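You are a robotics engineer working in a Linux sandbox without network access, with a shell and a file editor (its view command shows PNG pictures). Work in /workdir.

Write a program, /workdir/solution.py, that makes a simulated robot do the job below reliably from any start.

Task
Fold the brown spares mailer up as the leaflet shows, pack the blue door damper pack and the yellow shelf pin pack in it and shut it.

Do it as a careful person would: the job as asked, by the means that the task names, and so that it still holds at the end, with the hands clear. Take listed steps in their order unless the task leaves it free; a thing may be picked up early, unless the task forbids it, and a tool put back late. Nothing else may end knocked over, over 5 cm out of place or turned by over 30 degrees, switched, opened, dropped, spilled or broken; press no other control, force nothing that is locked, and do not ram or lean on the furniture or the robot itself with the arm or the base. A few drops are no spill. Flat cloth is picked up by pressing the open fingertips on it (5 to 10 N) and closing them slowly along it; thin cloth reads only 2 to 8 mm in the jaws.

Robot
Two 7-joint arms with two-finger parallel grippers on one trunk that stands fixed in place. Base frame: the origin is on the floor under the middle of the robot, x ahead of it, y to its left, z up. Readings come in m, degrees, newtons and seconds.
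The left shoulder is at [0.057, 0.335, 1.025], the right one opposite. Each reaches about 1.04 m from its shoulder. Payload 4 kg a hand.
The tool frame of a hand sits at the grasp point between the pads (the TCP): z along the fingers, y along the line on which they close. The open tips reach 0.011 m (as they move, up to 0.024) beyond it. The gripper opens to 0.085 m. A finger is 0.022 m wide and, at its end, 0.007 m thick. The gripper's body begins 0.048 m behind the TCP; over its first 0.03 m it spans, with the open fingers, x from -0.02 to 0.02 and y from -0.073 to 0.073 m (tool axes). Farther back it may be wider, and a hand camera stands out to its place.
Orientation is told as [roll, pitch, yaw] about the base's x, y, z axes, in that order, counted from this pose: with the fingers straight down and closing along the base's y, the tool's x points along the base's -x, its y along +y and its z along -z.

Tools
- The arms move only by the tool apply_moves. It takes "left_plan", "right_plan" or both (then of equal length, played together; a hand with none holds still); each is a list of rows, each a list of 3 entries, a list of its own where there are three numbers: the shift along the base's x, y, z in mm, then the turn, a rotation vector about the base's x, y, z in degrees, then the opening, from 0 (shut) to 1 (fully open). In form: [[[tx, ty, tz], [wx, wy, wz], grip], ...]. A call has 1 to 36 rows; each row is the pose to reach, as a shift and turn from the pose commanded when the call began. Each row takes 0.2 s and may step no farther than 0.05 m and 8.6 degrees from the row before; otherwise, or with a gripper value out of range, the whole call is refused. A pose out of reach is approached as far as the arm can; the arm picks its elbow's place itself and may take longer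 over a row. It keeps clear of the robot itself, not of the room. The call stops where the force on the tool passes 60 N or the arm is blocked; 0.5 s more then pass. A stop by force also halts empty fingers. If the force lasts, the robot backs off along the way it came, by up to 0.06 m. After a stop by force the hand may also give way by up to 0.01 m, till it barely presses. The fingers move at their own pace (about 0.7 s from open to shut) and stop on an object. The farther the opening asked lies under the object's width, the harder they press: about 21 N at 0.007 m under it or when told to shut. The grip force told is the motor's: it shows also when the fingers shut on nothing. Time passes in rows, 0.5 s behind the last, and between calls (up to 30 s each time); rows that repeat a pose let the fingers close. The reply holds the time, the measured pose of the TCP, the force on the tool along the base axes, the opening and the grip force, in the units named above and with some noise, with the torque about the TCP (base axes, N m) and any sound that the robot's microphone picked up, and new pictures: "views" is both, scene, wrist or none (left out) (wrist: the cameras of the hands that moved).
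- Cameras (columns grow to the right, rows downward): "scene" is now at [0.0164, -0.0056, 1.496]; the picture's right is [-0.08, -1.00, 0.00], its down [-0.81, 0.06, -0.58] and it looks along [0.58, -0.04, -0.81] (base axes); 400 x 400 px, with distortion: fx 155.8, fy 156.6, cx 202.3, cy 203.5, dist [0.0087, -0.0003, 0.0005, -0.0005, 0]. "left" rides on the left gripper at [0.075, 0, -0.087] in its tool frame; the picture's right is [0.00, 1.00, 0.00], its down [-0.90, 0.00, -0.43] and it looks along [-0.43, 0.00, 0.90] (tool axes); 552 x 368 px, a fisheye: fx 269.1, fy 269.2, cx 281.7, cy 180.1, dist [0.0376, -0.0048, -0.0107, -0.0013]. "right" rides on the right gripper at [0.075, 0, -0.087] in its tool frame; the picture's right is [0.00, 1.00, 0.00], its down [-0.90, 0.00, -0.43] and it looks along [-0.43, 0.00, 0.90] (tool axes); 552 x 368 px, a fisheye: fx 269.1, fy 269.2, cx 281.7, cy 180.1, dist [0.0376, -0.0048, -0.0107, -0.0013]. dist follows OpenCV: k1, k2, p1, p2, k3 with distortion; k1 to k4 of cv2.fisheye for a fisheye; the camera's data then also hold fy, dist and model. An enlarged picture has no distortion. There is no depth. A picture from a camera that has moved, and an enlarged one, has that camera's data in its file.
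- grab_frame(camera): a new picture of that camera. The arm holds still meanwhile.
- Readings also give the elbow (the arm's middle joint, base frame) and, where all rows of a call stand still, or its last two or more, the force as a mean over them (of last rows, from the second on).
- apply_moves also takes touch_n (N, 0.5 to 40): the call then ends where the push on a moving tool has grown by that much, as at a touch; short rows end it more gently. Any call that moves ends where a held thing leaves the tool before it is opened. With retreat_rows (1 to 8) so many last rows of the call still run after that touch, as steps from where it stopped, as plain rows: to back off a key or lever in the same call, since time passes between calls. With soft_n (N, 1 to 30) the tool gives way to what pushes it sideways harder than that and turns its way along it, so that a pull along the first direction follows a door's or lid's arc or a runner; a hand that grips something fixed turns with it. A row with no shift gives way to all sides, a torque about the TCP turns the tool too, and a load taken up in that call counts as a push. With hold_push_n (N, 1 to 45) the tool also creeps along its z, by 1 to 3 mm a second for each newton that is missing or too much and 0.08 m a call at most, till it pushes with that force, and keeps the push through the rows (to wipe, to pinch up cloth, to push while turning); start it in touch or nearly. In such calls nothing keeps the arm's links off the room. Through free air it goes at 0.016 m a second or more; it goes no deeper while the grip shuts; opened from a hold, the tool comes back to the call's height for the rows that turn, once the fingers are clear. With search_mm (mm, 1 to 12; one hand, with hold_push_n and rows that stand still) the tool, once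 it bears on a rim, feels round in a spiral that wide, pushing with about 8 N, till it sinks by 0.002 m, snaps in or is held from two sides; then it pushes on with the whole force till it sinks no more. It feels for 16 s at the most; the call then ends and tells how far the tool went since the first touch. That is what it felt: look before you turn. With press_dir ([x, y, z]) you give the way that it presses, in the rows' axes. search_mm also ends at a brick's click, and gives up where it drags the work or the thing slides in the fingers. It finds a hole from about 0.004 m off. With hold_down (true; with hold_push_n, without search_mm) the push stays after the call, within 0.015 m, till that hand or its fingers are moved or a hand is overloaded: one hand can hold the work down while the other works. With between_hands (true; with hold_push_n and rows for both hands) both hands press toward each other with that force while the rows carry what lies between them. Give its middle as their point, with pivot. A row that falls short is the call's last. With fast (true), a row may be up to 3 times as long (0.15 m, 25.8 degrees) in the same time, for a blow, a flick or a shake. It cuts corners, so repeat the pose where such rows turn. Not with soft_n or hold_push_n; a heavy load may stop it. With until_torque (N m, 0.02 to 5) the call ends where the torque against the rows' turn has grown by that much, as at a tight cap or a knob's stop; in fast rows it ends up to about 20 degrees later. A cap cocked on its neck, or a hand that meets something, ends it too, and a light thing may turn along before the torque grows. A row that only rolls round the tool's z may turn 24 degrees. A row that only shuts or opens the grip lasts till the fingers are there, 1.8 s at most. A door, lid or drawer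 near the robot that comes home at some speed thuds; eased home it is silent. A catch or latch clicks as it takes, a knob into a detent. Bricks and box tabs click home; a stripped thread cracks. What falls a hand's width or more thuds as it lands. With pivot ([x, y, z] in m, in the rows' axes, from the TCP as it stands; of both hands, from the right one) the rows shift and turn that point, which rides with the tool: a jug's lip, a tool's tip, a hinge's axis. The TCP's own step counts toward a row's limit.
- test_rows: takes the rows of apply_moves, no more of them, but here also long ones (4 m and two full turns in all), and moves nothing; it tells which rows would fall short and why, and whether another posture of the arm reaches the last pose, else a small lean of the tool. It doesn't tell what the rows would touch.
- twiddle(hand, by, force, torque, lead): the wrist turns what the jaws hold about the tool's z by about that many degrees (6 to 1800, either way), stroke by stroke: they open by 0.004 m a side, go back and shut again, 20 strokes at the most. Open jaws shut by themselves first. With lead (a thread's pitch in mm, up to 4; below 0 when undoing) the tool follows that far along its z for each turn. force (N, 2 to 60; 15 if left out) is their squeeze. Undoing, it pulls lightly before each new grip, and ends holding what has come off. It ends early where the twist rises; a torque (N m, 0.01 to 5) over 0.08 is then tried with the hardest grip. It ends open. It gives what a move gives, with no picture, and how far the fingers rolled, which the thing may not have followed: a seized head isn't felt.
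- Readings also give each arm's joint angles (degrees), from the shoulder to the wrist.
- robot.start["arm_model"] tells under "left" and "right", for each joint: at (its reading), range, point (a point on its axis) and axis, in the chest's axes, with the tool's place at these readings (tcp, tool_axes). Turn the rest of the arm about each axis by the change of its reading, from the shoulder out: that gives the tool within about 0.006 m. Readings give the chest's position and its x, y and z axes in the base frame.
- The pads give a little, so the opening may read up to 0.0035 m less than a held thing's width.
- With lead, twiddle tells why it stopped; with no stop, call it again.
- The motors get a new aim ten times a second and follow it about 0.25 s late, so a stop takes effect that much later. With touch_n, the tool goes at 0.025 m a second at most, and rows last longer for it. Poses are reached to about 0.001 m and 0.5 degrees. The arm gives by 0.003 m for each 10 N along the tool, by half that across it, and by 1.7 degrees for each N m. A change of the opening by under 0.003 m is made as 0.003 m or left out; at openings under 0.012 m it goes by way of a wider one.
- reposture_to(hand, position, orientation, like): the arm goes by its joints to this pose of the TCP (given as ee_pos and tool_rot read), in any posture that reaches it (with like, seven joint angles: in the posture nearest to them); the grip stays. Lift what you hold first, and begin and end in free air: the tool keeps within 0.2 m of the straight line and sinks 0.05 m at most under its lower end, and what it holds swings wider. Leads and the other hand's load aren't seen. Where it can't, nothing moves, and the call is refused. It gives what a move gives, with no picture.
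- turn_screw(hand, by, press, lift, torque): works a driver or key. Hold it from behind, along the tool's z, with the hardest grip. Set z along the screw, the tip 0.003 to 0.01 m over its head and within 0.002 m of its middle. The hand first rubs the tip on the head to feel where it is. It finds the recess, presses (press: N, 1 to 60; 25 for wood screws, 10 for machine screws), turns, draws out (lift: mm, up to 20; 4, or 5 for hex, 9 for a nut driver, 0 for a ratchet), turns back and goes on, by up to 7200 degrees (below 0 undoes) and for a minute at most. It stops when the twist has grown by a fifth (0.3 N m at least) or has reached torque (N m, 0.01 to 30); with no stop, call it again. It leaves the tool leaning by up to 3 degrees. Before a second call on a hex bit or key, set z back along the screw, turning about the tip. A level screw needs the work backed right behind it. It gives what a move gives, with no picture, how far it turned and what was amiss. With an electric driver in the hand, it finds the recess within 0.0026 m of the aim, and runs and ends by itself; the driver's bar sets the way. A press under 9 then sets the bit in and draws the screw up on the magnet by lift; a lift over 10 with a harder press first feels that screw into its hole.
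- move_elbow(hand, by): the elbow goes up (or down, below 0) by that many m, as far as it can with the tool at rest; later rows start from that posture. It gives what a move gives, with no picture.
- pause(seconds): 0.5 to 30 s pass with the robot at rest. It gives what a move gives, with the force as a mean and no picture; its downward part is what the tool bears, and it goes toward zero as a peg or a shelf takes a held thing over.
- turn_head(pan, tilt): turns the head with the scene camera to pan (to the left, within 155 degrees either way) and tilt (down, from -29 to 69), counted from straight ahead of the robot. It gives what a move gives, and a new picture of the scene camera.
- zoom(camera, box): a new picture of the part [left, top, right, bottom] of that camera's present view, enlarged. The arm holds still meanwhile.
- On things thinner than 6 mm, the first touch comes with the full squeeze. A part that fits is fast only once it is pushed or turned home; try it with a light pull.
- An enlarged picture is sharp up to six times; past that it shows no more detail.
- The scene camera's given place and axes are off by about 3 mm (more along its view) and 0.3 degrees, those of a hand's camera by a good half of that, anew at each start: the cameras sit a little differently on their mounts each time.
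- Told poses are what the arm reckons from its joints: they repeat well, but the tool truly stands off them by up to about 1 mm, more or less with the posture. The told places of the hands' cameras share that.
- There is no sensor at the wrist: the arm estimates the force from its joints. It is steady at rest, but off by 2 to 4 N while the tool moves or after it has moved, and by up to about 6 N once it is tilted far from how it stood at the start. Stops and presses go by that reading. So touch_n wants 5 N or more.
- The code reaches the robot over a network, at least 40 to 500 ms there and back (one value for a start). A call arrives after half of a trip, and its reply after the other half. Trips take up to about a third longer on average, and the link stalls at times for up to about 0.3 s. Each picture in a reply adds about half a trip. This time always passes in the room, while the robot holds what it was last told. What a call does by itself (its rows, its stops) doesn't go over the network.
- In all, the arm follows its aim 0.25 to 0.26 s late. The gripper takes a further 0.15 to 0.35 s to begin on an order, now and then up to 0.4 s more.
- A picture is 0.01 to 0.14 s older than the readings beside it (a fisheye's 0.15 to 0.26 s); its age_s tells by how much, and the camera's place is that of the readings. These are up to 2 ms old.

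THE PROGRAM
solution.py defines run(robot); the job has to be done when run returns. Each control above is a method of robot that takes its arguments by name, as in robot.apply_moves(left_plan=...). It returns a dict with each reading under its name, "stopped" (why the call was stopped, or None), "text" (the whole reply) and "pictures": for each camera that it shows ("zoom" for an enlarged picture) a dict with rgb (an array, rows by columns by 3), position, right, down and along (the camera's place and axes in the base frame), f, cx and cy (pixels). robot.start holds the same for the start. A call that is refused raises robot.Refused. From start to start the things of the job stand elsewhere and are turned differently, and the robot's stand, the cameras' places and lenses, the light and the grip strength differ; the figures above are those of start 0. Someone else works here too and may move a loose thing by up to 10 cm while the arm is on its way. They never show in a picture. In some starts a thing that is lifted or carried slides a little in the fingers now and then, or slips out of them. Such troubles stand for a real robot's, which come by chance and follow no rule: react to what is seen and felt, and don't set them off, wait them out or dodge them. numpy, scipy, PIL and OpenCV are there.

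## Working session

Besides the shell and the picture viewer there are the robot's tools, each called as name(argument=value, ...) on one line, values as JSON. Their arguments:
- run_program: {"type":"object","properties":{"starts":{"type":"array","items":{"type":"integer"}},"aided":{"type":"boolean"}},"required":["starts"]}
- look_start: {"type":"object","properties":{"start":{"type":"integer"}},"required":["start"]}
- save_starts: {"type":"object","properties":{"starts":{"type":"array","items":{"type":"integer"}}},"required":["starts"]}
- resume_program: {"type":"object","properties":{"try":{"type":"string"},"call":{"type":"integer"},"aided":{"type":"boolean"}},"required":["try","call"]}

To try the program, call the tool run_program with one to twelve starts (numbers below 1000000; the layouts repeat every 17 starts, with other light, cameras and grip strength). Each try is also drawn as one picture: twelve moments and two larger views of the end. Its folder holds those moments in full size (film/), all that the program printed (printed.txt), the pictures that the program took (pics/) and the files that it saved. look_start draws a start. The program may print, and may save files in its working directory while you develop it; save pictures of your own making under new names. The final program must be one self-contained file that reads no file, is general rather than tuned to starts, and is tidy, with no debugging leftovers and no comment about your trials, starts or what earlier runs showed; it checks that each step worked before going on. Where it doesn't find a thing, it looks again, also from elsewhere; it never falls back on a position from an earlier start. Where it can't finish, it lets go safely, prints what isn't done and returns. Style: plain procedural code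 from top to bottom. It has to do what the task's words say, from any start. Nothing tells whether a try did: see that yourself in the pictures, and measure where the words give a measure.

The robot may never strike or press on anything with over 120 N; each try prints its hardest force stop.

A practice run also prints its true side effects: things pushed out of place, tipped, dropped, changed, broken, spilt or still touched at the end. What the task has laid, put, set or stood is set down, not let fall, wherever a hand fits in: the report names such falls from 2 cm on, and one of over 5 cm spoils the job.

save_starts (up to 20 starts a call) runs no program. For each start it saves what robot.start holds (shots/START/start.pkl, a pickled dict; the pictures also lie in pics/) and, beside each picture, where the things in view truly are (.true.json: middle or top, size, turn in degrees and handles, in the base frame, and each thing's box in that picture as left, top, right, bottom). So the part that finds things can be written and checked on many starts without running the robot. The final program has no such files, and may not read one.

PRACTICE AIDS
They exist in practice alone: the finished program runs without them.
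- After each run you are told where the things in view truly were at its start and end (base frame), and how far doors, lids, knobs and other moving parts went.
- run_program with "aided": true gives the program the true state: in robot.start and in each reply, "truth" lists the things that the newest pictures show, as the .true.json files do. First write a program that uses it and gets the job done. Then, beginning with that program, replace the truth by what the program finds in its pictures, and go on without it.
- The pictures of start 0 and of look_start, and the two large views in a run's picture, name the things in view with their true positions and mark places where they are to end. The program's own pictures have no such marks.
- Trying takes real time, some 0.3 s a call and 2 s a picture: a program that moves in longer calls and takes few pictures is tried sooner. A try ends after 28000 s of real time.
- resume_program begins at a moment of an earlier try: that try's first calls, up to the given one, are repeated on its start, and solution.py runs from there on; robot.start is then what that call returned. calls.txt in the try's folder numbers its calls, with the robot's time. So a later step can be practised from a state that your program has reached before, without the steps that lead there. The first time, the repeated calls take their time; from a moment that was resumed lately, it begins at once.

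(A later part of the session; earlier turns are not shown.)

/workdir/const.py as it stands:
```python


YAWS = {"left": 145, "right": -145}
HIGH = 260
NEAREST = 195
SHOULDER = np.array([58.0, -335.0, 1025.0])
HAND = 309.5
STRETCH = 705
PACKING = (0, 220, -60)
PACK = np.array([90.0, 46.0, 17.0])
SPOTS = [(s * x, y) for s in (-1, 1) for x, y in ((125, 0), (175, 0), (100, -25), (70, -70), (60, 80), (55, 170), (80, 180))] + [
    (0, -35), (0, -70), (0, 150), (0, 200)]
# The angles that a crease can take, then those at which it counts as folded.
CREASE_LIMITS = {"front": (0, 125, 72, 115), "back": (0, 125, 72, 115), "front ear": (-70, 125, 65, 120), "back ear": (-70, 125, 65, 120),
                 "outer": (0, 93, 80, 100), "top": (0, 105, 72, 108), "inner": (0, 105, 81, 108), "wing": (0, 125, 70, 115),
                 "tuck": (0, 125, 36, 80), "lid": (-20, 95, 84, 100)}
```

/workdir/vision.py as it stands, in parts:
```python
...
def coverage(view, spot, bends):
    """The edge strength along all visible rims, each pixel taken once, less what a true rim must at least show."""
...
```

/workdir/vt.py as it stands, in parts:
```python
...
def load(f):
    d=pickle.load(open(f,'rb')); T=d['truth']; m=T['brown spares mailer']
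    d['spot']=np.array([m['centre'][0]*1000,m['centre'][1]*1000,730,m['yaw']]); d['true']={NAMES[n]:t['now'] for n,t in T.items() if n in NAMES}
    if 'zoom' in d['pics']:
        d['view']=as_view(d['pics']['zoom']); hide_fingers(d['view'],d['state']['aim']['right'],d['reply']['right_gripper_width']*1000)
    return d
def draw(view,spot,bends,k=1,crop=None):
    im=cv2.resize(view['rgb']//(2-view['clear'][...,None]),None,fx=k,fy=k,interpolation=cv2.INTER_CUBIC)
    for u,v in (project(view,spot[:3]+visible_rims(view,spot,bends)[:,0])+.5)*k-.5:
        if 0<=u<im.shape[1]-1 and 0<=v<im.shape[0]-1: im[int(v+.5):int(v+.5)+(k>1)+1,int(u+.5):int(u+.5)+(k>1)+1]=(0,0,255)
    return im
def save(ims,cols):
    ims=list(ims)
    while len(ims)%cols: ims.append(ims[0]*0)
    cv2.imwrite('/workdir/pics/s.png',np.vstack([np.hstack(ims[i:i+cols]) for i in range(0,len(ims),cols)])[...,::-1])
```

```bash
cd /workdir && cat runs/033_start19/looks.txt | tail -12; cat runs/033_start41/looks.txt | tail -8; sed -n 137,166p runs/033_start20/log.txt | cut -c1-230; grep -n STOP runs/033_start20/log.txt | cut -c1-300
```

```text
77 197s #14 bring/look q0.95 [ 496 -170  730 -180] err [-0.5  0.3  0.   0. ] 
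89 240s #15 look q0.93 [ 497 -168  730 -179] err [ 0.1  0.2  0.  -0.2] back=98/96
95 258s #16 bring/look q1.12 [497 -99 730  91] err [ 0.6 -0.2  0.   0.6] 
110 301s #17 look q1.05 [ 496 -100  730   91] err [ 0.1  0.1  0.  -0.3] fe-1=85/85 be-1=91/90
117 323s #18 bring/look q1.02 [498 -99 730 -90] err [-1.1 -0.2  0.  -0.2] 
131 361s #19 look q1.05 [ 498 -100  730  -90] err [ 0.3  0.8  0.  -0.4] fe+1=89/89 be+1=85/85
159 408s #20 look q0.99 [ 498 -101  730  -90] err [-0.2 -0.4  0.  -0.2] o+1=90/90 t+1=90/90 i+1=88/90
166 430s #21 bring/look q0.96 [497 -99 730  90] err [ 1.1 -0.   0.   0.4] 
194 478s #22 look q0.94 [ 497 -101  730   90] err [1.2 0.3 0.  0.2] o-1=89/90 t-1=89/92 i-1=68/87
219 524s #23 look q0.93 [ 496 -101  730   90] err [ 1.2 -0.4  0.   0.4] o-1=89/90 t-1=89/92 i-1=68/87
244 569s #24 look q0.93 [ 496 -103  730   91] err [0.5 0.4 0.  0.5] fe-1=79/90 o-1=89/90 t-1=89/90 i-1=67/89
247 578s real 1874
100 287s #15 bring/look q0.96 [477  51 731 -90] err [1.5 0.3 1.  0.2] 
114 325s #16 look q0.98 [479  51 731 -90] err [0.9 1.6 1.  0.2] fe+1=88/87 be+1=84/84
142 375s #17 look q0.93 [479  53 731 -90] err [0.5 1.1 1.  0.2] o+1=90/90 t+1=90/86 i+1=90/93
150 401s #18 bring/look q0.89 [477  51 731  90] err [-1.1 -1.   1.   0.4] 
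175 448s #19 look q0.90 [477  50 731  91] err [-1.6 -0.5  1.   0.6] o-1=90/90 t-1=88/88 i-1=68/91
200 494s #20 look q0.90 [478  49 731  91] err [-1.5 -0.6  1.  -0.2] o-1=90/90 t-1=89/88 i-1=65/92
225 542s #21 look q0.92 [478  49 731  91] err [-1.  -0.6  1.  -0.2] o-1=89/90 t-1=91/88 i-1=64/92
228 550s real 1797
137 402 roll_side/clamp l[-47 -57 13] F[0 -2 -1] w34 r[200 -60 120] F[0 0 0] w0  hardest press of base, trunk or arm so far: 69 N stops so far: 2
138 404 roll_side/clamp l[-47 -56 10] F[0 -2 0] w3 M=([533,-151,732],-90,0) hardest press of base, trunk or arm so far: 69 N stops so far: 2
139 405 roll_side/clamp l[-44 -54 7] F[-7 -6 20] w3 M=([535,-153,732],-90,0) hardest press of base, trunk or arm so far: 69 N stops so far: 2
140 408 roll_side r[121 115 133] F[-1 2 0] w0 M=([535,-154,732],-90,0) hardest press of base, trunk or arm so far: 69 N stops so far: 2
141 410 roll_side r[121 57 133] F[1 3 2] w0 BW=92 FW=92 lid=-1 RLW=6 M=([535,-154,734],-90,3) hardest press of base, trunk or arm so far: 69 N stops so far: 2
142 412 roll_side r[199 60 133] F[0 1 1] w0 FW=90 lid=-5 RLW=2 M=([535,-154,732],-90,0) hardest press of base, trunk or arm so far: 69 N stops so far: 2
143 414 roll_side r[224 -25 -65] F[8 1 -1] w54 M=([535,-153,732],-90,0) hardest press of base, trunk or arm so far: 69 N stops so far: 2
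144 418 roll_side r[120 -25 83] F[2 1 1] w55 RBE=89 RIW=6 RLW=1 ROW=86 RWT=7 hardest press of base, trunk or arm so far: 69 N stops so far: 2
145 419 roll_side r[91 -25 79] F[3 2 3] w55 BW=91 RBE=91 RFE=92 RIW=13 ROW=90 RWT=24 M=([536,-153,732],-90,0) hardest press of base, trunk or arm so far: 69 N stops so far: 2
146 421 roll_side r[78 -25 65] F[2 3 4] w52 RBE=90 RFE=91 RWT=54 hardest press of base, trunk or arm so far: 69 N stops so far: 2
147 423 roll_side r[74 -24 54] F[3 2 6] w50 BW=92 RFE=90 RIW=22 RWT=68 hardest press of base, trunk or arm so far: 69 N stops so far: 2
148 424 roll_side r[77 -25 40] F[4 0 5] w43 BW=91 RIW=50 RWT=72 hardest press of base, trunk or arm so far: 69 N stops so far: 2
149 426 roll_side r[80 -25 28] F[2 1 3] w36 RBE=89 RFE=89 RIW=68 ROW=88 RWT=74 STOP hardest press of base, trunk or arm so far: 69 N stops so far: 2 stopped in row 3 (right hand): the held thing left the tool; the commanded pose i
150 427 roll_side l[-44 -54 5] F[-5 -5 16] w3 r[79 -24 27] F[5 0 7] w37 RBE=90 RFE=90 RIW=67 ROW=89 hardest press of base, trunk or arm so far: 69 N stops so far: 2
151 429 roll_side r[81 -25 18] F[0 1 3] w33 RIW=79 M=([535,-153,732],-90,0) STOP hardest press of base, trunk or arm so far: 69 N stops so far: 2 stopped in row 3 (right hand): the held thing left the tool; the commanded pose is n
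152 430 roll_side l[-45 -54 5] F[-5 -5 17] w3 r[81 -25 17] F[0 2 4] w33 M=([536,-153,732],-90,0) hardest press of base, trunk or arm so far: 69 N stops so far: 2
153 431 roll_side r[84 -24 12] F[3 1 4] w28 RIW=87 hardest press of base, trunk or arm so far: 69 N stops so far: 2
154 433 roll_side r[89 -25 10] F[2 1 2] w17 RIW=98 ROW=90 hardest press of base, trunk or arm so far: 69 N stops so far: 2
155 434 roll_side r[93 -25 9] F[3 0 2] w9 RIW=111 RWT=69 hardest press of base, trunk or arm so far: 69 N stops so far: 2
156 436 roll_side r[89 -25 10] F[-1 -1 -1] w30 RFE=89 RIW=97 ROW=89 RWT=67 hardest press of base, trunk or arm so far: 69 N stops so far: 2
157 437 roll_side r[90 -24 80] F[0 1 0] w30 RBE=88 RIW=59 ROW=51 RWT=42 hardest press of base, trunk or arm so far: 69 N stops so far: 2
158 438 roll_side r[88 -19 87] F[2 0 -1] w0  hardest press of base, trunk or arm so far: 69 N stops so far: 2
159 439 roll_side r[88 -19 66] F[1 -1 2] w0 RIW=70 ROW=50 RWT=48 hardest press of base, trunk or arm so far: 69 N stops so far: 2
160 441 roll_side r[88 -19 62] F[3 -4 16] w0 RFE=90 RIW=74 RWT=47 M=([536,-153,731],-90,0) hardest press of base, trunk or arm so far: 69 N stops so far: 2
161 443 roll_side r[170 -60 150] F[-1 1 -1] w0 RFE=89 RIW=59 RWT=42 M=([536,-153,732],-90,0) hardest press of base, trunk or arm so far: 69 N stops so far: 2
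162 444 roll_side/unclamp l[-47 -56 6] F[1 -1 -1] w3 M=([533,-151,732],-90,0) hardest press of base, trunk or arm so far: 69 N stops so far: 2
163 446 roll_side/unclamp l[-47 -55 8] F[1 -2 -2] w34 FW=89 lid=-6 M=([533,-151,731],-90,0) hardest press of base, trunk or arm so far: 69 N stops so far: 2
164 448 roll_side/unclamp l[-170 -69 171] F[1 -2 -1] w34 RBE=87 hardest press of base, trunk or arm so far: 69 N stops so far: 2
165 450 look l[-206 -109 200] F[1 -1 -1] w34 r[ 0 -20 260] F[1 1 2] w0  hardest press of base, trunk or arm so far: 69 N stops so far: 2
166 zoom look/hand_view 
13:13 42 survey/survey/calibrate r[0 2 2] F[0 -1 4] w0  STOP stopped in row 8 (right hand): the force on the tool changed by as much as was asked; the commanded pose now lies on the row's line, as far along as the tool got
23:23 69 bring/slide l[81 183 82] F[-1 0 -1] w0 r[-100 -24 51] F[1 -1 0] w0  STOP the left upper arm leant on something, up to 70 N hardest press of base, trunk or arm so far: 69 N stops so far: 1 stopped in row 12 (left hand): the arm was blocked (upper arm on something outside); the commanded pose
29:29 83 bring/slide l[89 180 62] F[0 2 6] w0 r[-100 -25 40] F[1 1 2] w0  STOP the left upper arm leant on something, up to 70 N hardest press of base, trunk or arm so far: 69 N stops so far: 2 stopped in row 13 (left hand): the arm was blocked (upper arm on something outside); the commanded pose is
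149:149 426 roll_side r[80 -25 28] F[2 1 3] w36 RBE=89 RFE=89 RIW=68 ROW=88 RWT=74 STOP hardest press of base, trunk or arm so far: 69 N stops so far: 2 stopped in row 3 (right hand): the held thing left the tool; the commanded pose is now the measured one
151:151 429 roll_side r[81 -25 18] F[0 1 3] w33 RIW=79 M=([535,-153,732],-90,0) STOP hardest press of base, trunk or arm so far: 69 N stops so far: 2 stopped in row 3 (right hand): the held thing left the tool; the commanded pose is now the measured one
185:185 489 roll_side r[94 -24 10] F[1 0 1] w9 RIW=111 M=([536,-154,732],-90,0) STOP hardest press of base, trunk or arm so far: 69 N stops so far: 2 stopped in row 2 (right hand): the held thing left the tool; the commanded pose is now the measured one
212:212 541 roll_side r[79 -24 20] F[2 0 6] w61 RFE=89 RIW=70 ROW=89 RWT=74 M=([536,-153,732],-90,0) STOP hardest press of base, trunk or arm so far: 69 N stops so far: 2 stopped in row 2 (right hand): the held thing left the tool; the commanded pose is now the measured one
217:217 547 roll_side r[96 -26 8] F[-2 0 1] w9 RIW=110 RWT=70 M=([536,-156,732],-91,0) STOP hardest press of base, trunk or arm so far: 69 N stops so far: 2 stopped in row 3 (right hand): the held thing left the tool; the commanded pose is now the measured one
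```

View /workdir/runs/033_start20/film.png

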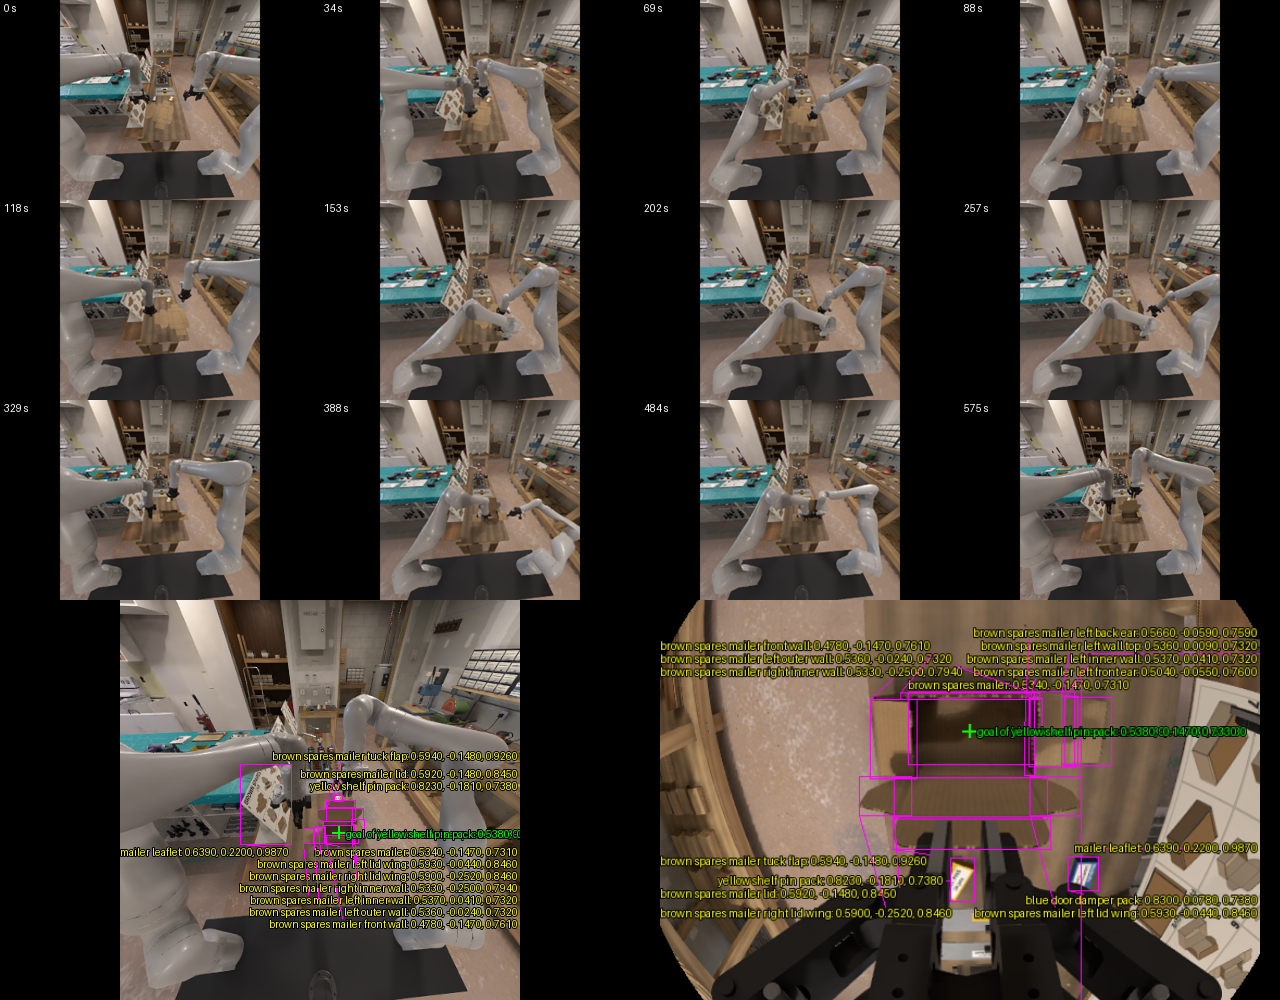

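```bash
cd /workdir && sed -n 1,30p runs/033_start20/joints.txt | cut -c1-200; python3 - <<'E'
import pickle,glob
for s in (19,20):
  for f in sorted(glob.glob(f'runs/033_start{s}/look*.pkl'))[:9]:
    d=pickle.load(open(f,'rb')); t=d['truth'].get('mailer leaflet'); print(s,f[-10:],d['n'],t and t['centre'], t and t.get('size'))
E
cat runs/033_start20/printed.txt; ls runs/033_start20/film
```

```text
1 l [ 330  451 1203    0    0    0] el [  34  482 1417] j [ -95   22 -106   75   22  109  175] r [ 330 -450 1203    0    0    0] el [  44 -513 1404] j [ -91   27 -110   76   27  112  169]
2 l [ 330  450 1190    0    0    0] el [  35  481 1417] j [ -94   22 -106   76   22  109  175] r [ 330 -450 1191    0    0    0] el [  45 -512 1404] j [ -90   26 -110   75   27  112  169]
4 l [ 330  450 1190    0    0    0] el [  35  481 1417] j [ -94   22 -106   76   22  109  175] r [ 330 -450 1191    0    0    0] el [  45 -512 1404] j [ -90   26 -110   75   27  112  169]
6 l [424  56 926   0   0   0] el [ 318  336 1357] j [  1  39 -61  92  35  71 112] r [ 330 -450 1191    0    0    0] el [  45 -512 1404] j [ -90   26 -110   75   27  112  169]
7 l [424  56 926   0   0   0] el [ 318  336 1357] j [  1  38 -61  92  35  71 112] r [579 -72 986   0   0   0] el [ 379 -313 1299] j [  5  50 -60  55  42  93 131]
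9 l [424  55 930   0   0   0] el [ 316  336 1359] j [  1  38 -61  91  35  72 112] r [ 578  -67  992    0    0 -164] el [ 330 -260 1340] j [ 16  42 -26  54  17  87 -21]
10 l [424  55 931   0   0   0] el [ 317  333 1358] j [  1  38 -61  91  35  72 112] r [ 577  -67  991    0    0 -180] el [ 325 -253 1342] j [ 17  41 -22  54  14  87 -35]
12 l [424  55 931   0   0   0] el [ 317  334 1358] j [  1  38 -61  91  35  72 112] r [ 582  -47  751    0    0 -180] el [ 390 -223 1262] j [ 19  56 -19  72  19  55 -41]
13 l [424  55 931   0   0   0] el [ 317  334 1358] j [  1  38 -61  91  35  72 112] r [ 583  -47  733    0    0 -180] el [ 397 -222 1252] j [ 19  58 -20  72  21  53 -42]
14 l [424  57 930   0   0   0] el [ 316  337 1359] j [  0  38 -61  91  35  72 112] r [ 577  -68  991    0    0 -180] el [ 325 -257 1344] j [ 17  41 -23  55  15  86 -36]
16 l [424  56 931   0   0 164] el [ 229  261 1404] j [ 24  26 -18  92   8  63 -28] r [ 626 -129  901    0  -18 -180] el [ 358 -362 1320] j [ -5  46 -30  69   4  64 -18]
17 l [546  45 744   0   0 180] el [ 365  199 1283] j [ 24  52 -11  80  12  49 -39] r [ 630 -134  746    0  -20 -180] el [ 415 -377 1246] j [ -7  59 -29  76   7  46 -14]
18 l [547  45 733   0   0 180] el [ 369  197 1277] j [ 24  53 -11  80  12  47 -39] r [ 631 -135  734    0  -20 -180] el [ 419 -377 1239] j [ -6  60 -29  76   7  44 -14]
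19 l [504 -65 733   0   0 180] el [ 342  125 1260] j [ 37  56  -9  73  10  52 -49] r [ 612 -229  734    0  -20 -180] el [ 396 -444 1252] j [-18  58 -30  83   7  44  -5]
20 l [501 -67 761   0   0 180] el [ 334  131 1274] j [ 37  54 -10  72  10  55 -48] r [ 611 -232  762    0  -20 -180] el [ 384 -442 1269] j [-18  55 -30  82   7  47  -5]
21 l [424  56 931   0   0 180] el [ 222  253 1405] j [ 27  25 -14  92   7  63 -43] r [ 556 -142  989    0    0 -180] el [ 296 -309 1373] j [  6  35 -27  68  15  81 -32]
23 l [671  47 812  -2   0 180] el [ 401  199 1234] j [ 22  60  -9  47   9  72 -29] r [ 456 -124  781    0  -20 -180] el [ 330 -381 1344] j [ -9  41 -32 112   4  26 -18]
24 l [671  47 812  -2   0 180] el [ 401  199 1234] j [ 22  60  -9  47   9  72 -29] r [ 456 -124  781    0  -20 -180] el [ 330 -381 1344] j [ -9  41 -32 112   4  26 -18]
25 l [669  47 882  -2   0 180] el [ 388  202 1255] j [ 22  57  -9  41   8  81 -28] r [ 457 -148  847    0  -20 -180] el [ 278 -400 1378] j [-16  34 -37 110   0  37 -15]
26 l [669  47 990  -2   0 180] el [ 389  191 1247] j [ 24  58  -8  18   7 102 -27] r [ 456 -148  990    0  -20 -180] el [ 194 -387 1420] j [-20  21 -41  97  -6  61 -15]
27 l [424  57 929   0   0 180] el [ 219  248 1406] j [ 29  25 -11  93   5  63 -42] r [ 556 -138  990    0    0 -180] el [ 300 -316 1370] j [  5  35 -31  68  17  81 -33]
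29 l [680  43 792  -1   0 180] el [ 410  192 1213] j [ 22  64  -8  43   8  72 -28] r [ 457 -125  770    0  -20 -180] el [ 340 -387 1334] j [-10  43 -34 113   7  24 -21]
30 l [677  45 785  -1   0 180] el [ 411  192 1211] j [ 22  64  -8  44   8  72 -28] r [ 457 -124  771    0  -20 -180] el [ 339 -387 1335] j [-10  43 -34 113   7  24 -21]
31 l [676  44 856  -1   0 180] el [ 399  195 1234] j [ 23  60  -8  38   8  81 -28] r [ 458 -148  838    0  -20 -180] el [ 287 -409 1370] j [-18  35 -39 110   4  35 -18]
32 l [676  44 984  -1   0 180] el [ 411  173 1196] j [ 25  66  -7   2   7 112 -25] r [ 458 -149  992    0  -20 -180] el [ 198 -399 1416] j [-24  22 -46  96  -4  61 -18]
33 l [421  58 924   0   0 180] el [ 220  246 1405] j [ 30  26 -10  93   5  62 -41] r [ 556 -137  992    0    0 -180] el [ 303 -319 1368] j [  4  36 -33  68  19  82 -35]
35 l [672  44 744   0   0 180] el [ 418  187 1194] j [ 23  66  -7  46   7  68 -28] r [ 457 -126  747    0  -20 -180] el [ 356 -389 1318] j [-10  46 -34 113  11  21 -24]
36 l [672  44 733   0   0 180] el [ 420  186 1188] j [ 23  67  -7  46   7  67 -28] r [ 458 -126  734    0  -20 -180] el [ 365 -386 1309] j [ -9  48 -32 113  12  19 -23]
37 l [617 -44 733   0   0 180] el [ 390  132 1195] j [ 32  66  -6  48   7  66 -37] r [ 429 -245  734    0  -20 -180] el [ 322 -492 1311] j [-30  48 -37 120  18  20 -13]
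38 l [613 -47 760   0   0 180] el [ 384  135 1209] j [ 32  64  -6  48   6  68 -37] r [ 429 -247  763    0  -20 -180] el [ 299 -492 1331] j [-33  44 -40 120  16  25 -12]
19 look01.pkl 3 [0.611, 0.286, 0.987] [0.42, 0.155, 0.283]
19 look02.pkl 5 [0.611, 0.286, 0.987] [0.42, 0.155, 0.283]
19 look03.pkl 8 [0.611, 0.286, 0.987] [0.42, 0.155, 0.283]
19 look04.pkl 11 [0.611, 0.286, 0.987] [0.42, 0.155, 0.283]
19 look05.pkl 15 [0.611, 0.286, 0.987] [0.42, 0.155, 0.283]
19 look06.pkl 22 [0.611, 0.286, 0.987] [0.42, 0.155, 0.283]
19 look07.pkl 28 [0.611, 0.286, 0.987] [0.42, 0.155, 0.283]
19 look08.pkl 34 [0.611, 0.286, 0.987] [0.42, 0.155, 0.283]
19 look09.pkl 36 [0.611, 0.286, 0.987] [0.42, 0.155, 0.283]
20 look01.pkl 3 [0.55, 0.233, 0.987] [0.42, 0.155, 0.283]
20 look02.pkl 5 [0.55, 0.233, 0.987] [0.42, 0.155, 0.283]
20 look03.pkl 8 [0.55, 0.233, 0.987] [0.42, 0.155, 0.283]
20 look04.pkl 11 [0.55, 0.233, 0.987] [0.42, 0.155, 0.283]
20 look05.pkl 15 [0.55, 0.233, 0.987] [0.42, 0.155, 0.283]
20 look06.pkl 22 [0.55, 0.233, 0.987] [0.42, 0.155, 0.283]
20 look07.pkl 28 [0.557, 0.232, 0.987] [0.42, 0.155, 0.283]
20 look08.pkl 34 [0.639, 0.22, 0.987] [0.42, 0.155, 0.283]
20 look09.pkl 40 [0.639, 0.22, 0.987] [0.42, 0.155, 0.283]
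Backing off: stopped in row 12 (left hand): the arm was blocked (upper arm on something outside); the commanded pose is now the measured one
Backing off: stopped in row 13 (left hand): the arm was blocked (upper arm on something outside); the commanded pose is now the measured one
Stopped: the card does not stay folded. Not done: the right side wall, the left side wall, the left lid wing, the right lid wing, the tuck flap, packing the blue pack, packing the yellow pack, shutting the lid
00_0s.png
01_34s.png
02_69s.png
03_88s.png
04_118s.png
05_153s.png
06_202s.png
07_257s.png
08_329s.png
09_388s.png
10_484s.png
11_575s.png
```

```bash
cd /workdir && python3 - <<'E'
from PIL import Image
ims=[Image.open(f'runs/033_start20/film/{n}').convert('RGB') for n in ('00_0s.png','02_69s.png','03_88s.png')]
print(ims[0].size)
W=Image.new('RGB',(1500,600))
for i,im in enumerate(ims):
    w,h=im.size
    W.paste(im.crop((int(w*.1),int(h*.2),int(w*.6),int(h*.8))).resize((500,600),Image.LANCZOS),(500*i,0))
W.save('pics/s.png')
E
grep -n "leaflet" -r shots/0/pics/*scene*.true.json | head -3; python3 - <<'E'
import json,glob
for s in range(17):
    for f in glob.glob(f'/workdir/shots/{s}/pics/*.true.json'):
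        d=json.load(open(f)); d=d if isinstance(d,list) else d.get('things',d)
        l=[t for t in d if 'leaflet' in t['name']]
        if l: print(s,l[0]['centre'],l[0]['yaw'],l[0].get('size')); break
E
```

```text
(640, 400)
1:{"time_s": 0.0, "things": [{"name": "brown spares mailer", "centre": [0.6, -0.11, 0.731], "size": [0.186, 0.113, 0.003], "yaw": 71.0, "tilt": 0, "foot_top_z": [0.73, 0.733], "box": [196, 188, 229, 208]}, {"name": "blue door damper pack", "centre": [0.825, -0.097, 0.738], "size": [0.09, 0.046, 0.017], "yaw": 65.0, "tilt": 0, "foot_top_z": [0.73, 0.747], "box": [200, 167, 214, 176]}, {"name": "brown spares mailer inside", "top": [0.596, -0.109, 0.733], "size": [0.142, 0.086], "yaw": 71.0}, {"name": "yellow shelf pin pack", "centre": [0.783, 0.115, 0.738], "size": [0.09, 0.046, 0.017], "yaw": -158.0, "tilt": 0, "foot_top_z": [0.73, 0.747], "box": [171, 171, 182, 184]}, {"name": "brown spares mailer left inner wall", "centre": [0.538, -0.288, 0.731], "handles": [[0.531, -0.308, 0.731]], "moves": "turns", "axis": [-0.94, 0.33, 0.0], "pivot": [0.547, -0.26, 0.731], "now": -0.0, "shut_open": [90.0, 0.0], "box": [237, 195, 249, 212]}, {"name": "brown spares mailer left wall top", "centre": [0.548, -0.257, 0.731], "moves": "turns", "axis": [-0.94, 0.33, 0.0], "pivot": [0.55, -0.254, 0.731], "now": -0.0, "shut_open": [90.0, 0.0]}, {"name": "brown spares mailer left outer wall", "centre": [0.559, -0.226, 0.731], "moves": "turns", "axis": [-0.94, 0.33, 0.0], "pivot": [0.569, -0.198, 0.731], "now": -0.0, "shut_open": [90.0, 0.0], "box": [226, 193, 239, 210]}, {"name": "brown spares mailer left front ear", "centre": [0.642, -0.246, 0.731], "handles": [[0.632, -0.263, 0.731]], "moves": "turns", "axis": [-0.94, 0.33, 0.0], "pivot": [0.652, -0.223, 0.731], "now":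 -0.0, "shut_open": [90.0, 0.0], "box": [229, 186, 238, 195]}, {"name": "brown spares mailer left back ear", "centre": [0.482, -0.19, 0.731], "handles": [[0.479, -0.21, 0.731]], "moves": "turns", "axis": [-0.94, 0.33, 0.0], "pivot": [0.488, -0.166, 0.731], "now": 0.0, "shut_open": [90.0, 0.0], "box": [224, 208, 234, 216]}, {"name": "brown spares mailer left lid wing", "centre": [0.404, -0.151, 0.731], "handles": [[0.386, -0.167, 0.731]], "moves": "turns", "axis": [-0.94, 0.33, 0.0], "pivot": [0.413, -0.132, 0.731], "now": 0.0, "shut_open": [90.0, 0.0], "box": [219, 216, 230, 232]}, {"name": "brown spares mailer front wall", "centre": [0.681, -0.138, 0.731], "moves": "turns", "axis": [-0.33, -0.94, 0.0], "pivot": [0.653, -0.129, 0.731], "now": 0.0, "shut_open": [90.0, 0.0], "box": [201, 182, 230, 193]}, {"name": "brown spares mailer back wall", "centre": [0.518, -0.082, 0.731], "moves": "turns", "axis": [0.33, 0.94, 0.0], "pivot": [0.547, -0.091, 0.731], "now": -0.0, "shut_open": [90.0, 0.0], "box": [193, 201, 226, 216]}, {"name": "mailer leaflet", "centre": [0.539, 0.235, 0.987], "size": [0.42, 0.155, 0.283], "yaw": 0.0, "tilt": 0, "foot_top_z": [0.845, 1.128], "box": [103, 124, 167, 236]}, {"name": "brown spares mailer lid", "centre": [0.439, -0.054, 0.731], "moves": "turns", "axis": [0.33, 0.94, 0.0], "pivot": [0.491, -0.072, 0.731], "now": -0.0, "shut_open": [90.0, 0.0], "box": [189, 210, 222, 234]}]}
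0 [0.539, 0.235, 0.987] 0.0 [0.42, 0.155, 0.283]
1 [0.55, 0.334, 0.987] 0.0 [0.42, 0.155, 0.283]
2 [0.612, 0.286, 0.987] -1.0 [0.42, 0.155, 0.283]
3 [0.55, 0.234, 0.987] 0.0 [0.42, 0.155, 0.283]
4 [0.55, 0.334, 0.987] 0.0 [0.42, 0.155, 0.283]
5 [0.55, 0.284, 0.987] 0.0 [0.42, 0.155, 0.283]
6 [0.65, 0.284, 0.987] 0.0 [0.42, 0.155, 0.283]
7 [0.55, 0.433, 0.987] 0.0 [0.42, 0.155, 0.283]
8 [0.6, 0.333, 0.987] 0.0 [0.42, 0.155, 0.283]
9 [0.65, 0.384, 0.987] 0.0 [0.42, 0.155, 0.283]
10 [0.55, 0.333, 0.987] 0.0 [0.42, 0.155, 0.283]
11 [0.55, 0.334, 0.987] 0.0 [0.42, 0.155, 0.283]
12 [0.539, 0.387, 0.987] 0.0 [0.42, 0.155, 0.283]
13 [0.6, 0.283, 0.987] 0.0 [0.42, 0.155, 0.283]
14 [0.6, 0.283, 0.987] 0.0 [0.42, 0.155, 0.283]
15 [0.623, 0.333, 0.987] 1.0 [0.42, 0.155, 0.283]
16 [0.55, 0.333, 0.987] 0.0 [0.42, 0.155, 0.283]
```

View /workdir/pics/s.png

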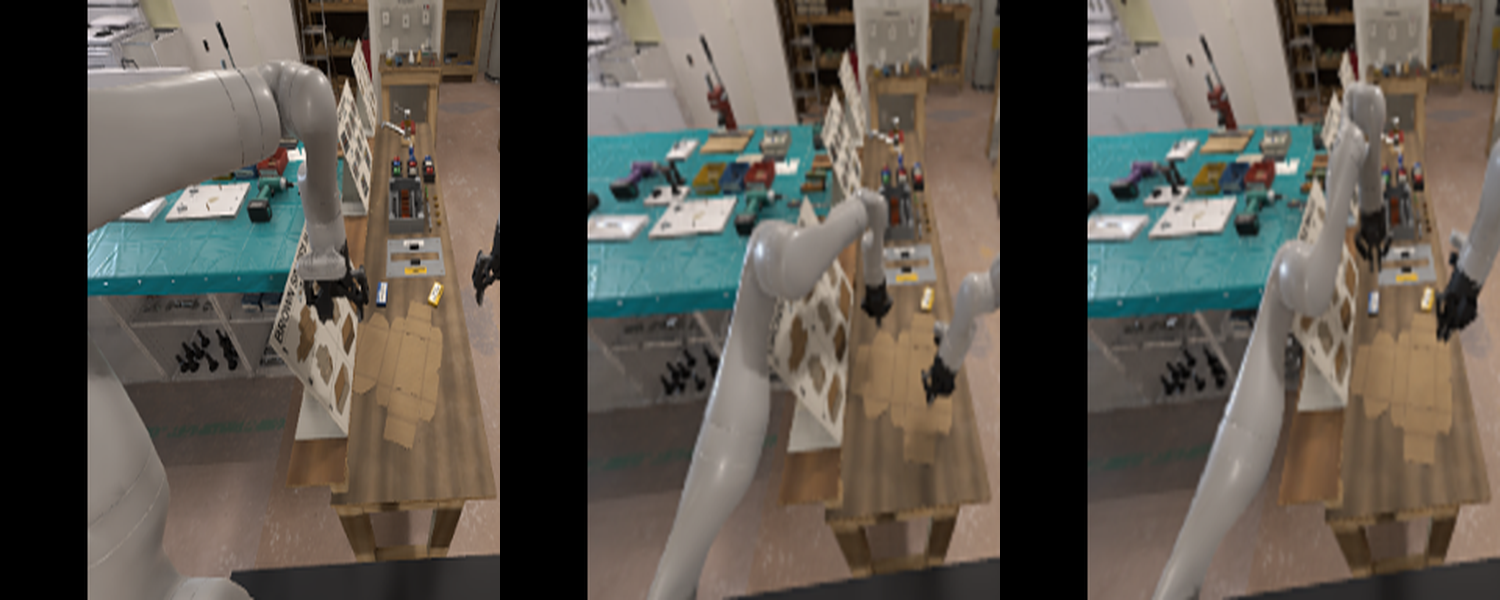

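```bash
cd /workdir && sed -i 's/hardest press of base, trunk or arm so far: [0-9]* N stops so far: [0-9]*//' runs/033*/log.txt; grep -n "roll_side r" runs/033_start18/log.txt | sed -n 4,20p | cut -d: -f2- | cut -c1-150; echo;  grep -n "roll_side r" runs/033_start41/log.txt | sed -n 4,20p | cut -d: -f2- | cut -c1-150; echo; sed -n 176,190p runs/033_start20/log.txt | cut -c1-150;  sed -n 210,222p runs/033_start20/log.txt | cut -c1-150
```

```text
114 333 roll_side r[223 -25 -65] F[1 2 2] w55 M=([545,-40,732],-90,0) 
115 337 roll_side r[119 -26 83] F[-2 2 2] w55 BW=88 RBE=89 RIW=6 ROW=85 RWT=7 
116 338 roll_side r[91 -26 79] F[1 2 3] w56 RBE=90 RIW=13 ROW=90 RWT=22 
117 340 roll_side r[77 -25 66] F[-1 0 4] w53 RWT=53 
118 341 roll_side r[73 -25 54] F[-3 0 4] w50 RIW=11 RWT=78 
119 342 roll_side r[76 -25 40] F[0 3 5] w43 RBE=89 RIW=19 ROW=89 RWT=98 
120 344 roll_side r[79 -26 28] F[-1 1 3] w36 RFE=90 RIW=42 M=([545,-41,732],-90,0) 
121 346 roll_side r[80 -26 18] F[-2 1 2] w32 RIW=54 STOP stopped in row 3 (right hand): the held thing left the tool; the commanded pose is now the me
123 349 roll_side r[83 -24 10] F[-2 1 1] w27 RIW=64 RWT=96 STOP stopped in row 2 (right hand): the held thing left the tool; the commanded pose is now
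125 351 roll_side r[87 -24 11] F[0 1 5] w20 FW=89 RIW=91 RWT=78 
126 352 roll_side r[92 -24 10] F[2 2 3] w9 RBE=90 RIW=109 ROW=90 RWT=71 
127 353 roll_side r[90 -25 10] F[-1 1 1] w30 RIW=100 RWT=79 
128 355 roll_side r[90 -25 80] F[0 1 2] w30 RWT=80 
129 356 roll_side r[88 -20 86] F[0 0 3] w0 RIW=99 
130 357 roll_side r[88 -20 66] F[-1 0 1] w0  
131 359 roll_side r[87 -20 61] F[2 -1 16] w0 RIW=90 RWT=90 M=([546,-41,731],-90,0) heard: click, click
132 360 roll_side r[170 -60 150] F[0 1 1] w0 M=([546,-41,732],-90,0) 

121 343 roll_side r[221 -25 -65] F[-1 -2 1] w55 M=([479,52,732],-90,0) 
122 347 roll_side r[119 -26 83] F[0 -1 1] w55 BW=89 RBE=89 RFE=89 RIW=6 ROW=84 RWT=7 
123 348 roll_side r[90 -26 79] F[1 -2 -1] w55 RBE=90 RFE=90 RIW=13 ROW=90 RWT=20 
124 350 roll_side r[78 -26 65] F[0 -1 3] w53 RWT=51 
125 352 roll_side r[74 -26 54] F[-1 0 1] w50 RIW=12 RWT=78 
126 353 roll_side r[76 -26 40] F[0 -1 4] w42 RBE=89 RIW=20 ROW=89 RWT=98 
127 354 roll_side r[78 -27 28] F[-3 -3 2] w36 RIW=42 
128 355 roll_side r[80 -26 18] F[-2 -1 3] w32 RFE=89 RIW=55 
129 357 roll_side r[82 -26 12] F[-4 -1 3] w27 RFE=90 RIW=62 
130 358 roll_side r[86 -26 12] F[-4 -1 4] w22 RFE=89 RIW=80 RWT=86 M=([480,50,732],-90,0) 
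131 359 roll_side r[91 -26 12] F[-1 -2 7] w9 RBE=90 RFE=90 RIW=109 ROW=90 RWT=71 M=([480,50,731],-90,0) 
132 360 roll_side r[90 -26 10] F[-2 -1 1] w30 RIW=100 RWT=79 M=([480,50,732],-90,0) 
133 361 roll_side r[90 -26 81] F[0 -2 0] w30 RWT=80 
134 363 roll_side r[88 -21 87] F[-2 -2 -2] w0 RIW=99 
135 364 roll_side r[88 -21 67] F[-2 -1 0] w0  
136 366 roll_side r[87 -20 61] F[1 -4 16] w0 RIW=93 RWT=86 M=([480,50,731],-90,0) heard: click, click
137 367 roll_side r[171 -60 151] F[-1 -2 0] w0 M=([480,50,732],-90,0) 

176 477 roll_side r[78 -24 65] F[5 3 6] w58 RIW=60 ROW=83 RWT=52 
177 479 roll_side r[74 -24 54] F[3 0 5] w56 BW=91 RBE=90 RFE=90 RIW=59 ROW=90 RWT=48 
178 480 roll_side r[78 -24 39] F[5 1 6] w51 RIW=61 RWT=66 
179 481 roll_side r[80 -24 28] F[4 2 8] w52 RIW=68 RWT=74 
180 483 roll_side r[80 -24 19] F[2 -2 9] w60 RIW=73 RWT=72 M=([536,-153,731],-90,0) 
181 484 roll_side r[80 -24 16] F[-1 -2 14] w67 RBE=89 RFE=89 RIW=67 ROW=87 RWT=77 
182 485 roll_side r[83 -24 15] F[-3 -1 13] w67 RIW=71 RWT=76 
183 486 roll_side r[86 -24 14] F[-4 1 11] w66 RIW=77 ROW=88 RWT=72 
184 488 roll_side r[95 -24 9] F[0 1 1] w64 RBE=90 RFE=90 RIW=90 ROW=90 RWT=69 M=([536,-153,732],-90,0) 
185 489 roll_side r[94 -24 10] F[1 0 1] w9 RIW=111 M=([536,-154,732],-90,0) STOP  stopped in row 2 (right hand): the held thing left the tool; the com
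186 491 roll_side l[-42 -54 6] F[-2 -5 17] w3 r[95 -24 10] F[-4 1 2] w9 M=([536,-155,732],-91,0) 
187 492 roll_side r[90 -25 10] F[0 -2 1] w30 RFE=89 RIW=96 ROW=89 RWT=66 
188 493 roll_side r[91 -25 80] F[1 1 -2] w30 RBE=88 RIW=64 ROW=52 RWT=43 M=([537,-155,732],-90,0) 
189 494 roll_side r[88 -21 87] F[0 1 -1] w0 RIW=63 
190 495 roll_side r[88 -20 66] F[3 1 4] w0 RIW=70 ROW=51 RWT=47 
210 537 roll_side r[78 -24 29] F[1 2 8] w52 RIW=74 
211 539 roll_side r[78 -24 21] F[3 3 10] w60 RIW=76 RWT=67 M=([536,-153,731],-90,0) 
212 541 roll_side r[79 -24 20] F[2 0 6] w61 RFE=89 RIW=70 ROW=89 RWT=74 M=([536,-153,732],-90,0) STOP  stopped in row 2 (right hand): the held thing l
213 542 roll_side l[-44 -54 7] F[-7 -7 20] w3 r[80 -24 17] F[-4 0 20] w65 RBE=89 RIW=66 ROW=87 RWT=78 M=([536,-153,731],-90,0) 
214 543 roll_side r[83 -24 15] F[-5 3 16] w68 RIW=71 RWT=76 
215 544 roll_side r[88 -24 12] F[-3 3 11] w66 RIW=84 ROW=88 RWT=70 
216 546 roll_side r[97 -24 8] F[3 2 4] w58 RBE=90 RFE=90 RIW=100 ROW=90 RWT=66 M=([536,-153,732],-90,0) 
217 547 roll_side r[96 -26 8] F[-2 0 1] w9 RIW=110 RWT=70 M=([536,-156,732],-91,0) STOP  stopped in row 3 (right hand): the held thing left the tool; 
218 549 roll_side l[-40 -54 6] F[3 -1 14] w3 r[97 -26 7] F[-4 -1 -2] w9 RWT=71 M=([536,-157,732],-91,0) 
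219 550 roll_side r[92 -24 11] F[1 -1 -1] w30 RIW=109 RWT=69 M=([537,-155,732],-91,0) 
220 551 roll_side r[91 -25 80] F[2 2 -1] w30 RBE=88 RFE=89 RIW=64 RLW=1 ROW=52 RWT=44 
221 552 roll_side r[90 -20 87] F[2 -1 -2] w0  
222 553 roll_side r[90 -20 67] F[1 0 2] w0 RIW=69 ROW=51 RWT=47 
```

```bash
cd /workdir && cat vt.py; cat vt2.py | head -50
```

```text
import sys,pickle,glob,time
exec(''.join(open('/workdir/'+f).read() for f in ('lib.py','const.py','model.py','vision.py')))
np.set_printoptions(precision=1, suppress=True, linewidth=200)
NAMES={'front wall':'front','back wall':'back','lid':'lid','tuck flap':'tuck'}
for w,s in (('left',-1),('right',1)):
    NAMES.update({f'{w} front ear':('front ear',s),f'{w} back ear':('back ear',s),f'{w} outer wall':('outer',s),f'{w} wall top':('top',s),f'{w} inner wall':('inner',s),f'{w} lid wing':('wing',s)})
def load(f):
    d=pickle.load(open(f,'rb')); T=d['truth']; m=T['brown spares mailer']
    d['spot']=np.array([m['centre'][0]*1000,m['centre'][1]*1000,730,m['yaw']]); d['true']={NAMES[n]:t['now'] for n,t in T.items() if n in NAMES}
    if 'zoom' in d['pics']:
        d['view']=as_view(d['pics']['zoom']); hide_fingers(d['view'],d['state']['aim']['right'],d['reply']['right_gripper_width']*1000)
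    return d
def draw(view,spot,bends,k=1,crop=None):
    im=cv2.resize(view['rgb']//(2-view['clear'][...,None]),None,fx=k,fy=k,interpolation=cv2.INTER_CUBIC)
    for u,v in (project(view,spot[:3]+visible_rims(view,spot,bends)[:,0])+.5)*k-.5:
        if 0<=u<im.shape[1]-1 and 0<=v<im.shape[0]-1: im[int(v+.5):int(v+.5)+(k>1)+1,int(u+.5):int(u+.5)+(k>1)+1]=(0,0,255)
    return im
def save(ims,cols):
    ims=list(ims)
    while len(ims)%cols: ims.append(ims[0]*0)
    cv2.imwrite('/workdir/pics/s.png',np.vstack([np.hstack(ims[i:i+cols]) for i in range(0,len(ims),cols)])[...,::-1])
exec(open('/workdir/vt.py').read())
def nm(k): return k if isinstance(k,str) else ''.join(w[0] for w in k[0].split())+'%+d'%k[1]
RANGE={'front':(0,120),'back':(0,120),'front ear':(-70,120),'back ear':(-70,120),'wing':(0,120),'tuck':(0,120),'lid':(-20,92)}
for run in sys.argv[1:]:
  fs=sorted(glob.glob(f'/workdir/runs/{run}/look*.pkl'))[1:]
  d=load(fs[0]); e=settled(d['view'],d['spot'],{},(3,2,1),True)[1]-d['spot']; off=-d['view']['axes']@e[:3]; last={}
  for f in fs:
    d=load(f); st=d['state']
    if 'look_for' in d['tag'] or not st['bends']: continue
    v=d['view']; v['place']+=off@v['axes']; t=time.time()
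    B=dict(st['bends']); 
    if 'back' in B: B.setdefault('lid',-3)
    new=[k for k in st['bends'] if st['bends'][k]!=last.get(k)]; last=st['bends']
    dbt=[([k],*RANGE[k if isinstance(k,str) else k[0]]) for k in new if (k if isinstance(k,str) else k[0]) in RANGE]+[([k,('top',k[1]),('inner',k[1])],0,92) for k in new if k[0]=='outer']
    if d["tag"]!="look": continue
    sc,sp,b=fitted(v,np.array([*st['box'][:2],730,st['box'][2]]),B,dbt); e=sp-d['spot']; e[3]=wrapped(e[3])
    r=visible_rims(v,sp,b); full=np.linalg.norm(r[:,1],axis=1).sum()
    if d["tag"]=="look": print(run[-2:],f[-6:-4],d['tag'][:9],round(sc),'%.2f'%(sc/full),turned(e,-sp[3])[[0,1,3]],' '.join(f"{nm(k)}={b[k]:.0f}/{d['true'][k]:.0f}" for k in b if abs(b[k]-d['true'][k])>4),round(time.time()-t))
```

```bash
cd /workdir && cat > t1.py <<'E'
exec(open('/workdir/vt.py').read())
def ld(f):
    d=load(f); d['view']['place']+=d['state']['offset']@d['view']['axes']; return d
d=ld('runs/033_start20/look13.pkl'); v=d['view']; B=d['state']['bends']; print(B, d['true'])
for lid in (-4,-10):
  print([ (a,round(coverage(v,d['spot'],{**B,'back':a,'lid':lid}))) for a in range(40,120,4)])
print(round(coverage(v,d['spot'],d['true'])))
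d2=ld('runs/033_start18/look17.pkl')
save([draw(v,d['spot'],{**B,'back':56}),draw(v,d['spot'],d['true']),d2['view']['rgb']],3)
E
python3 t1.py
```

```text
{'front': 84, ('front ear', 1): -42.0, ('front ear', -1): -44.0, 'back': 97, ('back ear', 1): -45, ('back ear', -1): -45, 'lid': -4} {('wing', -1): 0.0, ('back ear', -1): -40.5, 'front': 81.6, ('inner', -1): 0.3, ('top', -1): -0.3, ('front ear', -1): -43.2, ('outer', -1): 0.0, 'lid': 0.2, 'back': 96.3, ('front ear', 1): -43.2, 'tuck': 1.1, ('back ear', 1): -40.5, ('outer', 1): 0.0, ('top', 1): -0.3, ('inner', 1): 0.3, ('wing', 1): 0.0}
[(40, 3189), (44, 3244), (48, 3283), (52, 3315), (56, 3568), (60, 3498), (64, 3418), (68, 3426), (72, 3376), (76, 3310), (80, 3187), (84, 3490), (88, 3021), (92, 2385), (96, 2574), (100, 3491), (104, 2351), (108, 2507), (112, 1998), (116, 2499)]
[(40, 3213), (44, 3251), (48, 3276), (52, 3317), (56, 3506), (60, 3596), (64, 3417), (68, 3436), (72, 3470), (76, 3411), (80, 3338), (84, 3232), (88, 3498), (92, 2446), (96, 2602), (100, 2739), (104, 3839), (108, 2174), (112, 2291), (116, 1792)]
6325
```

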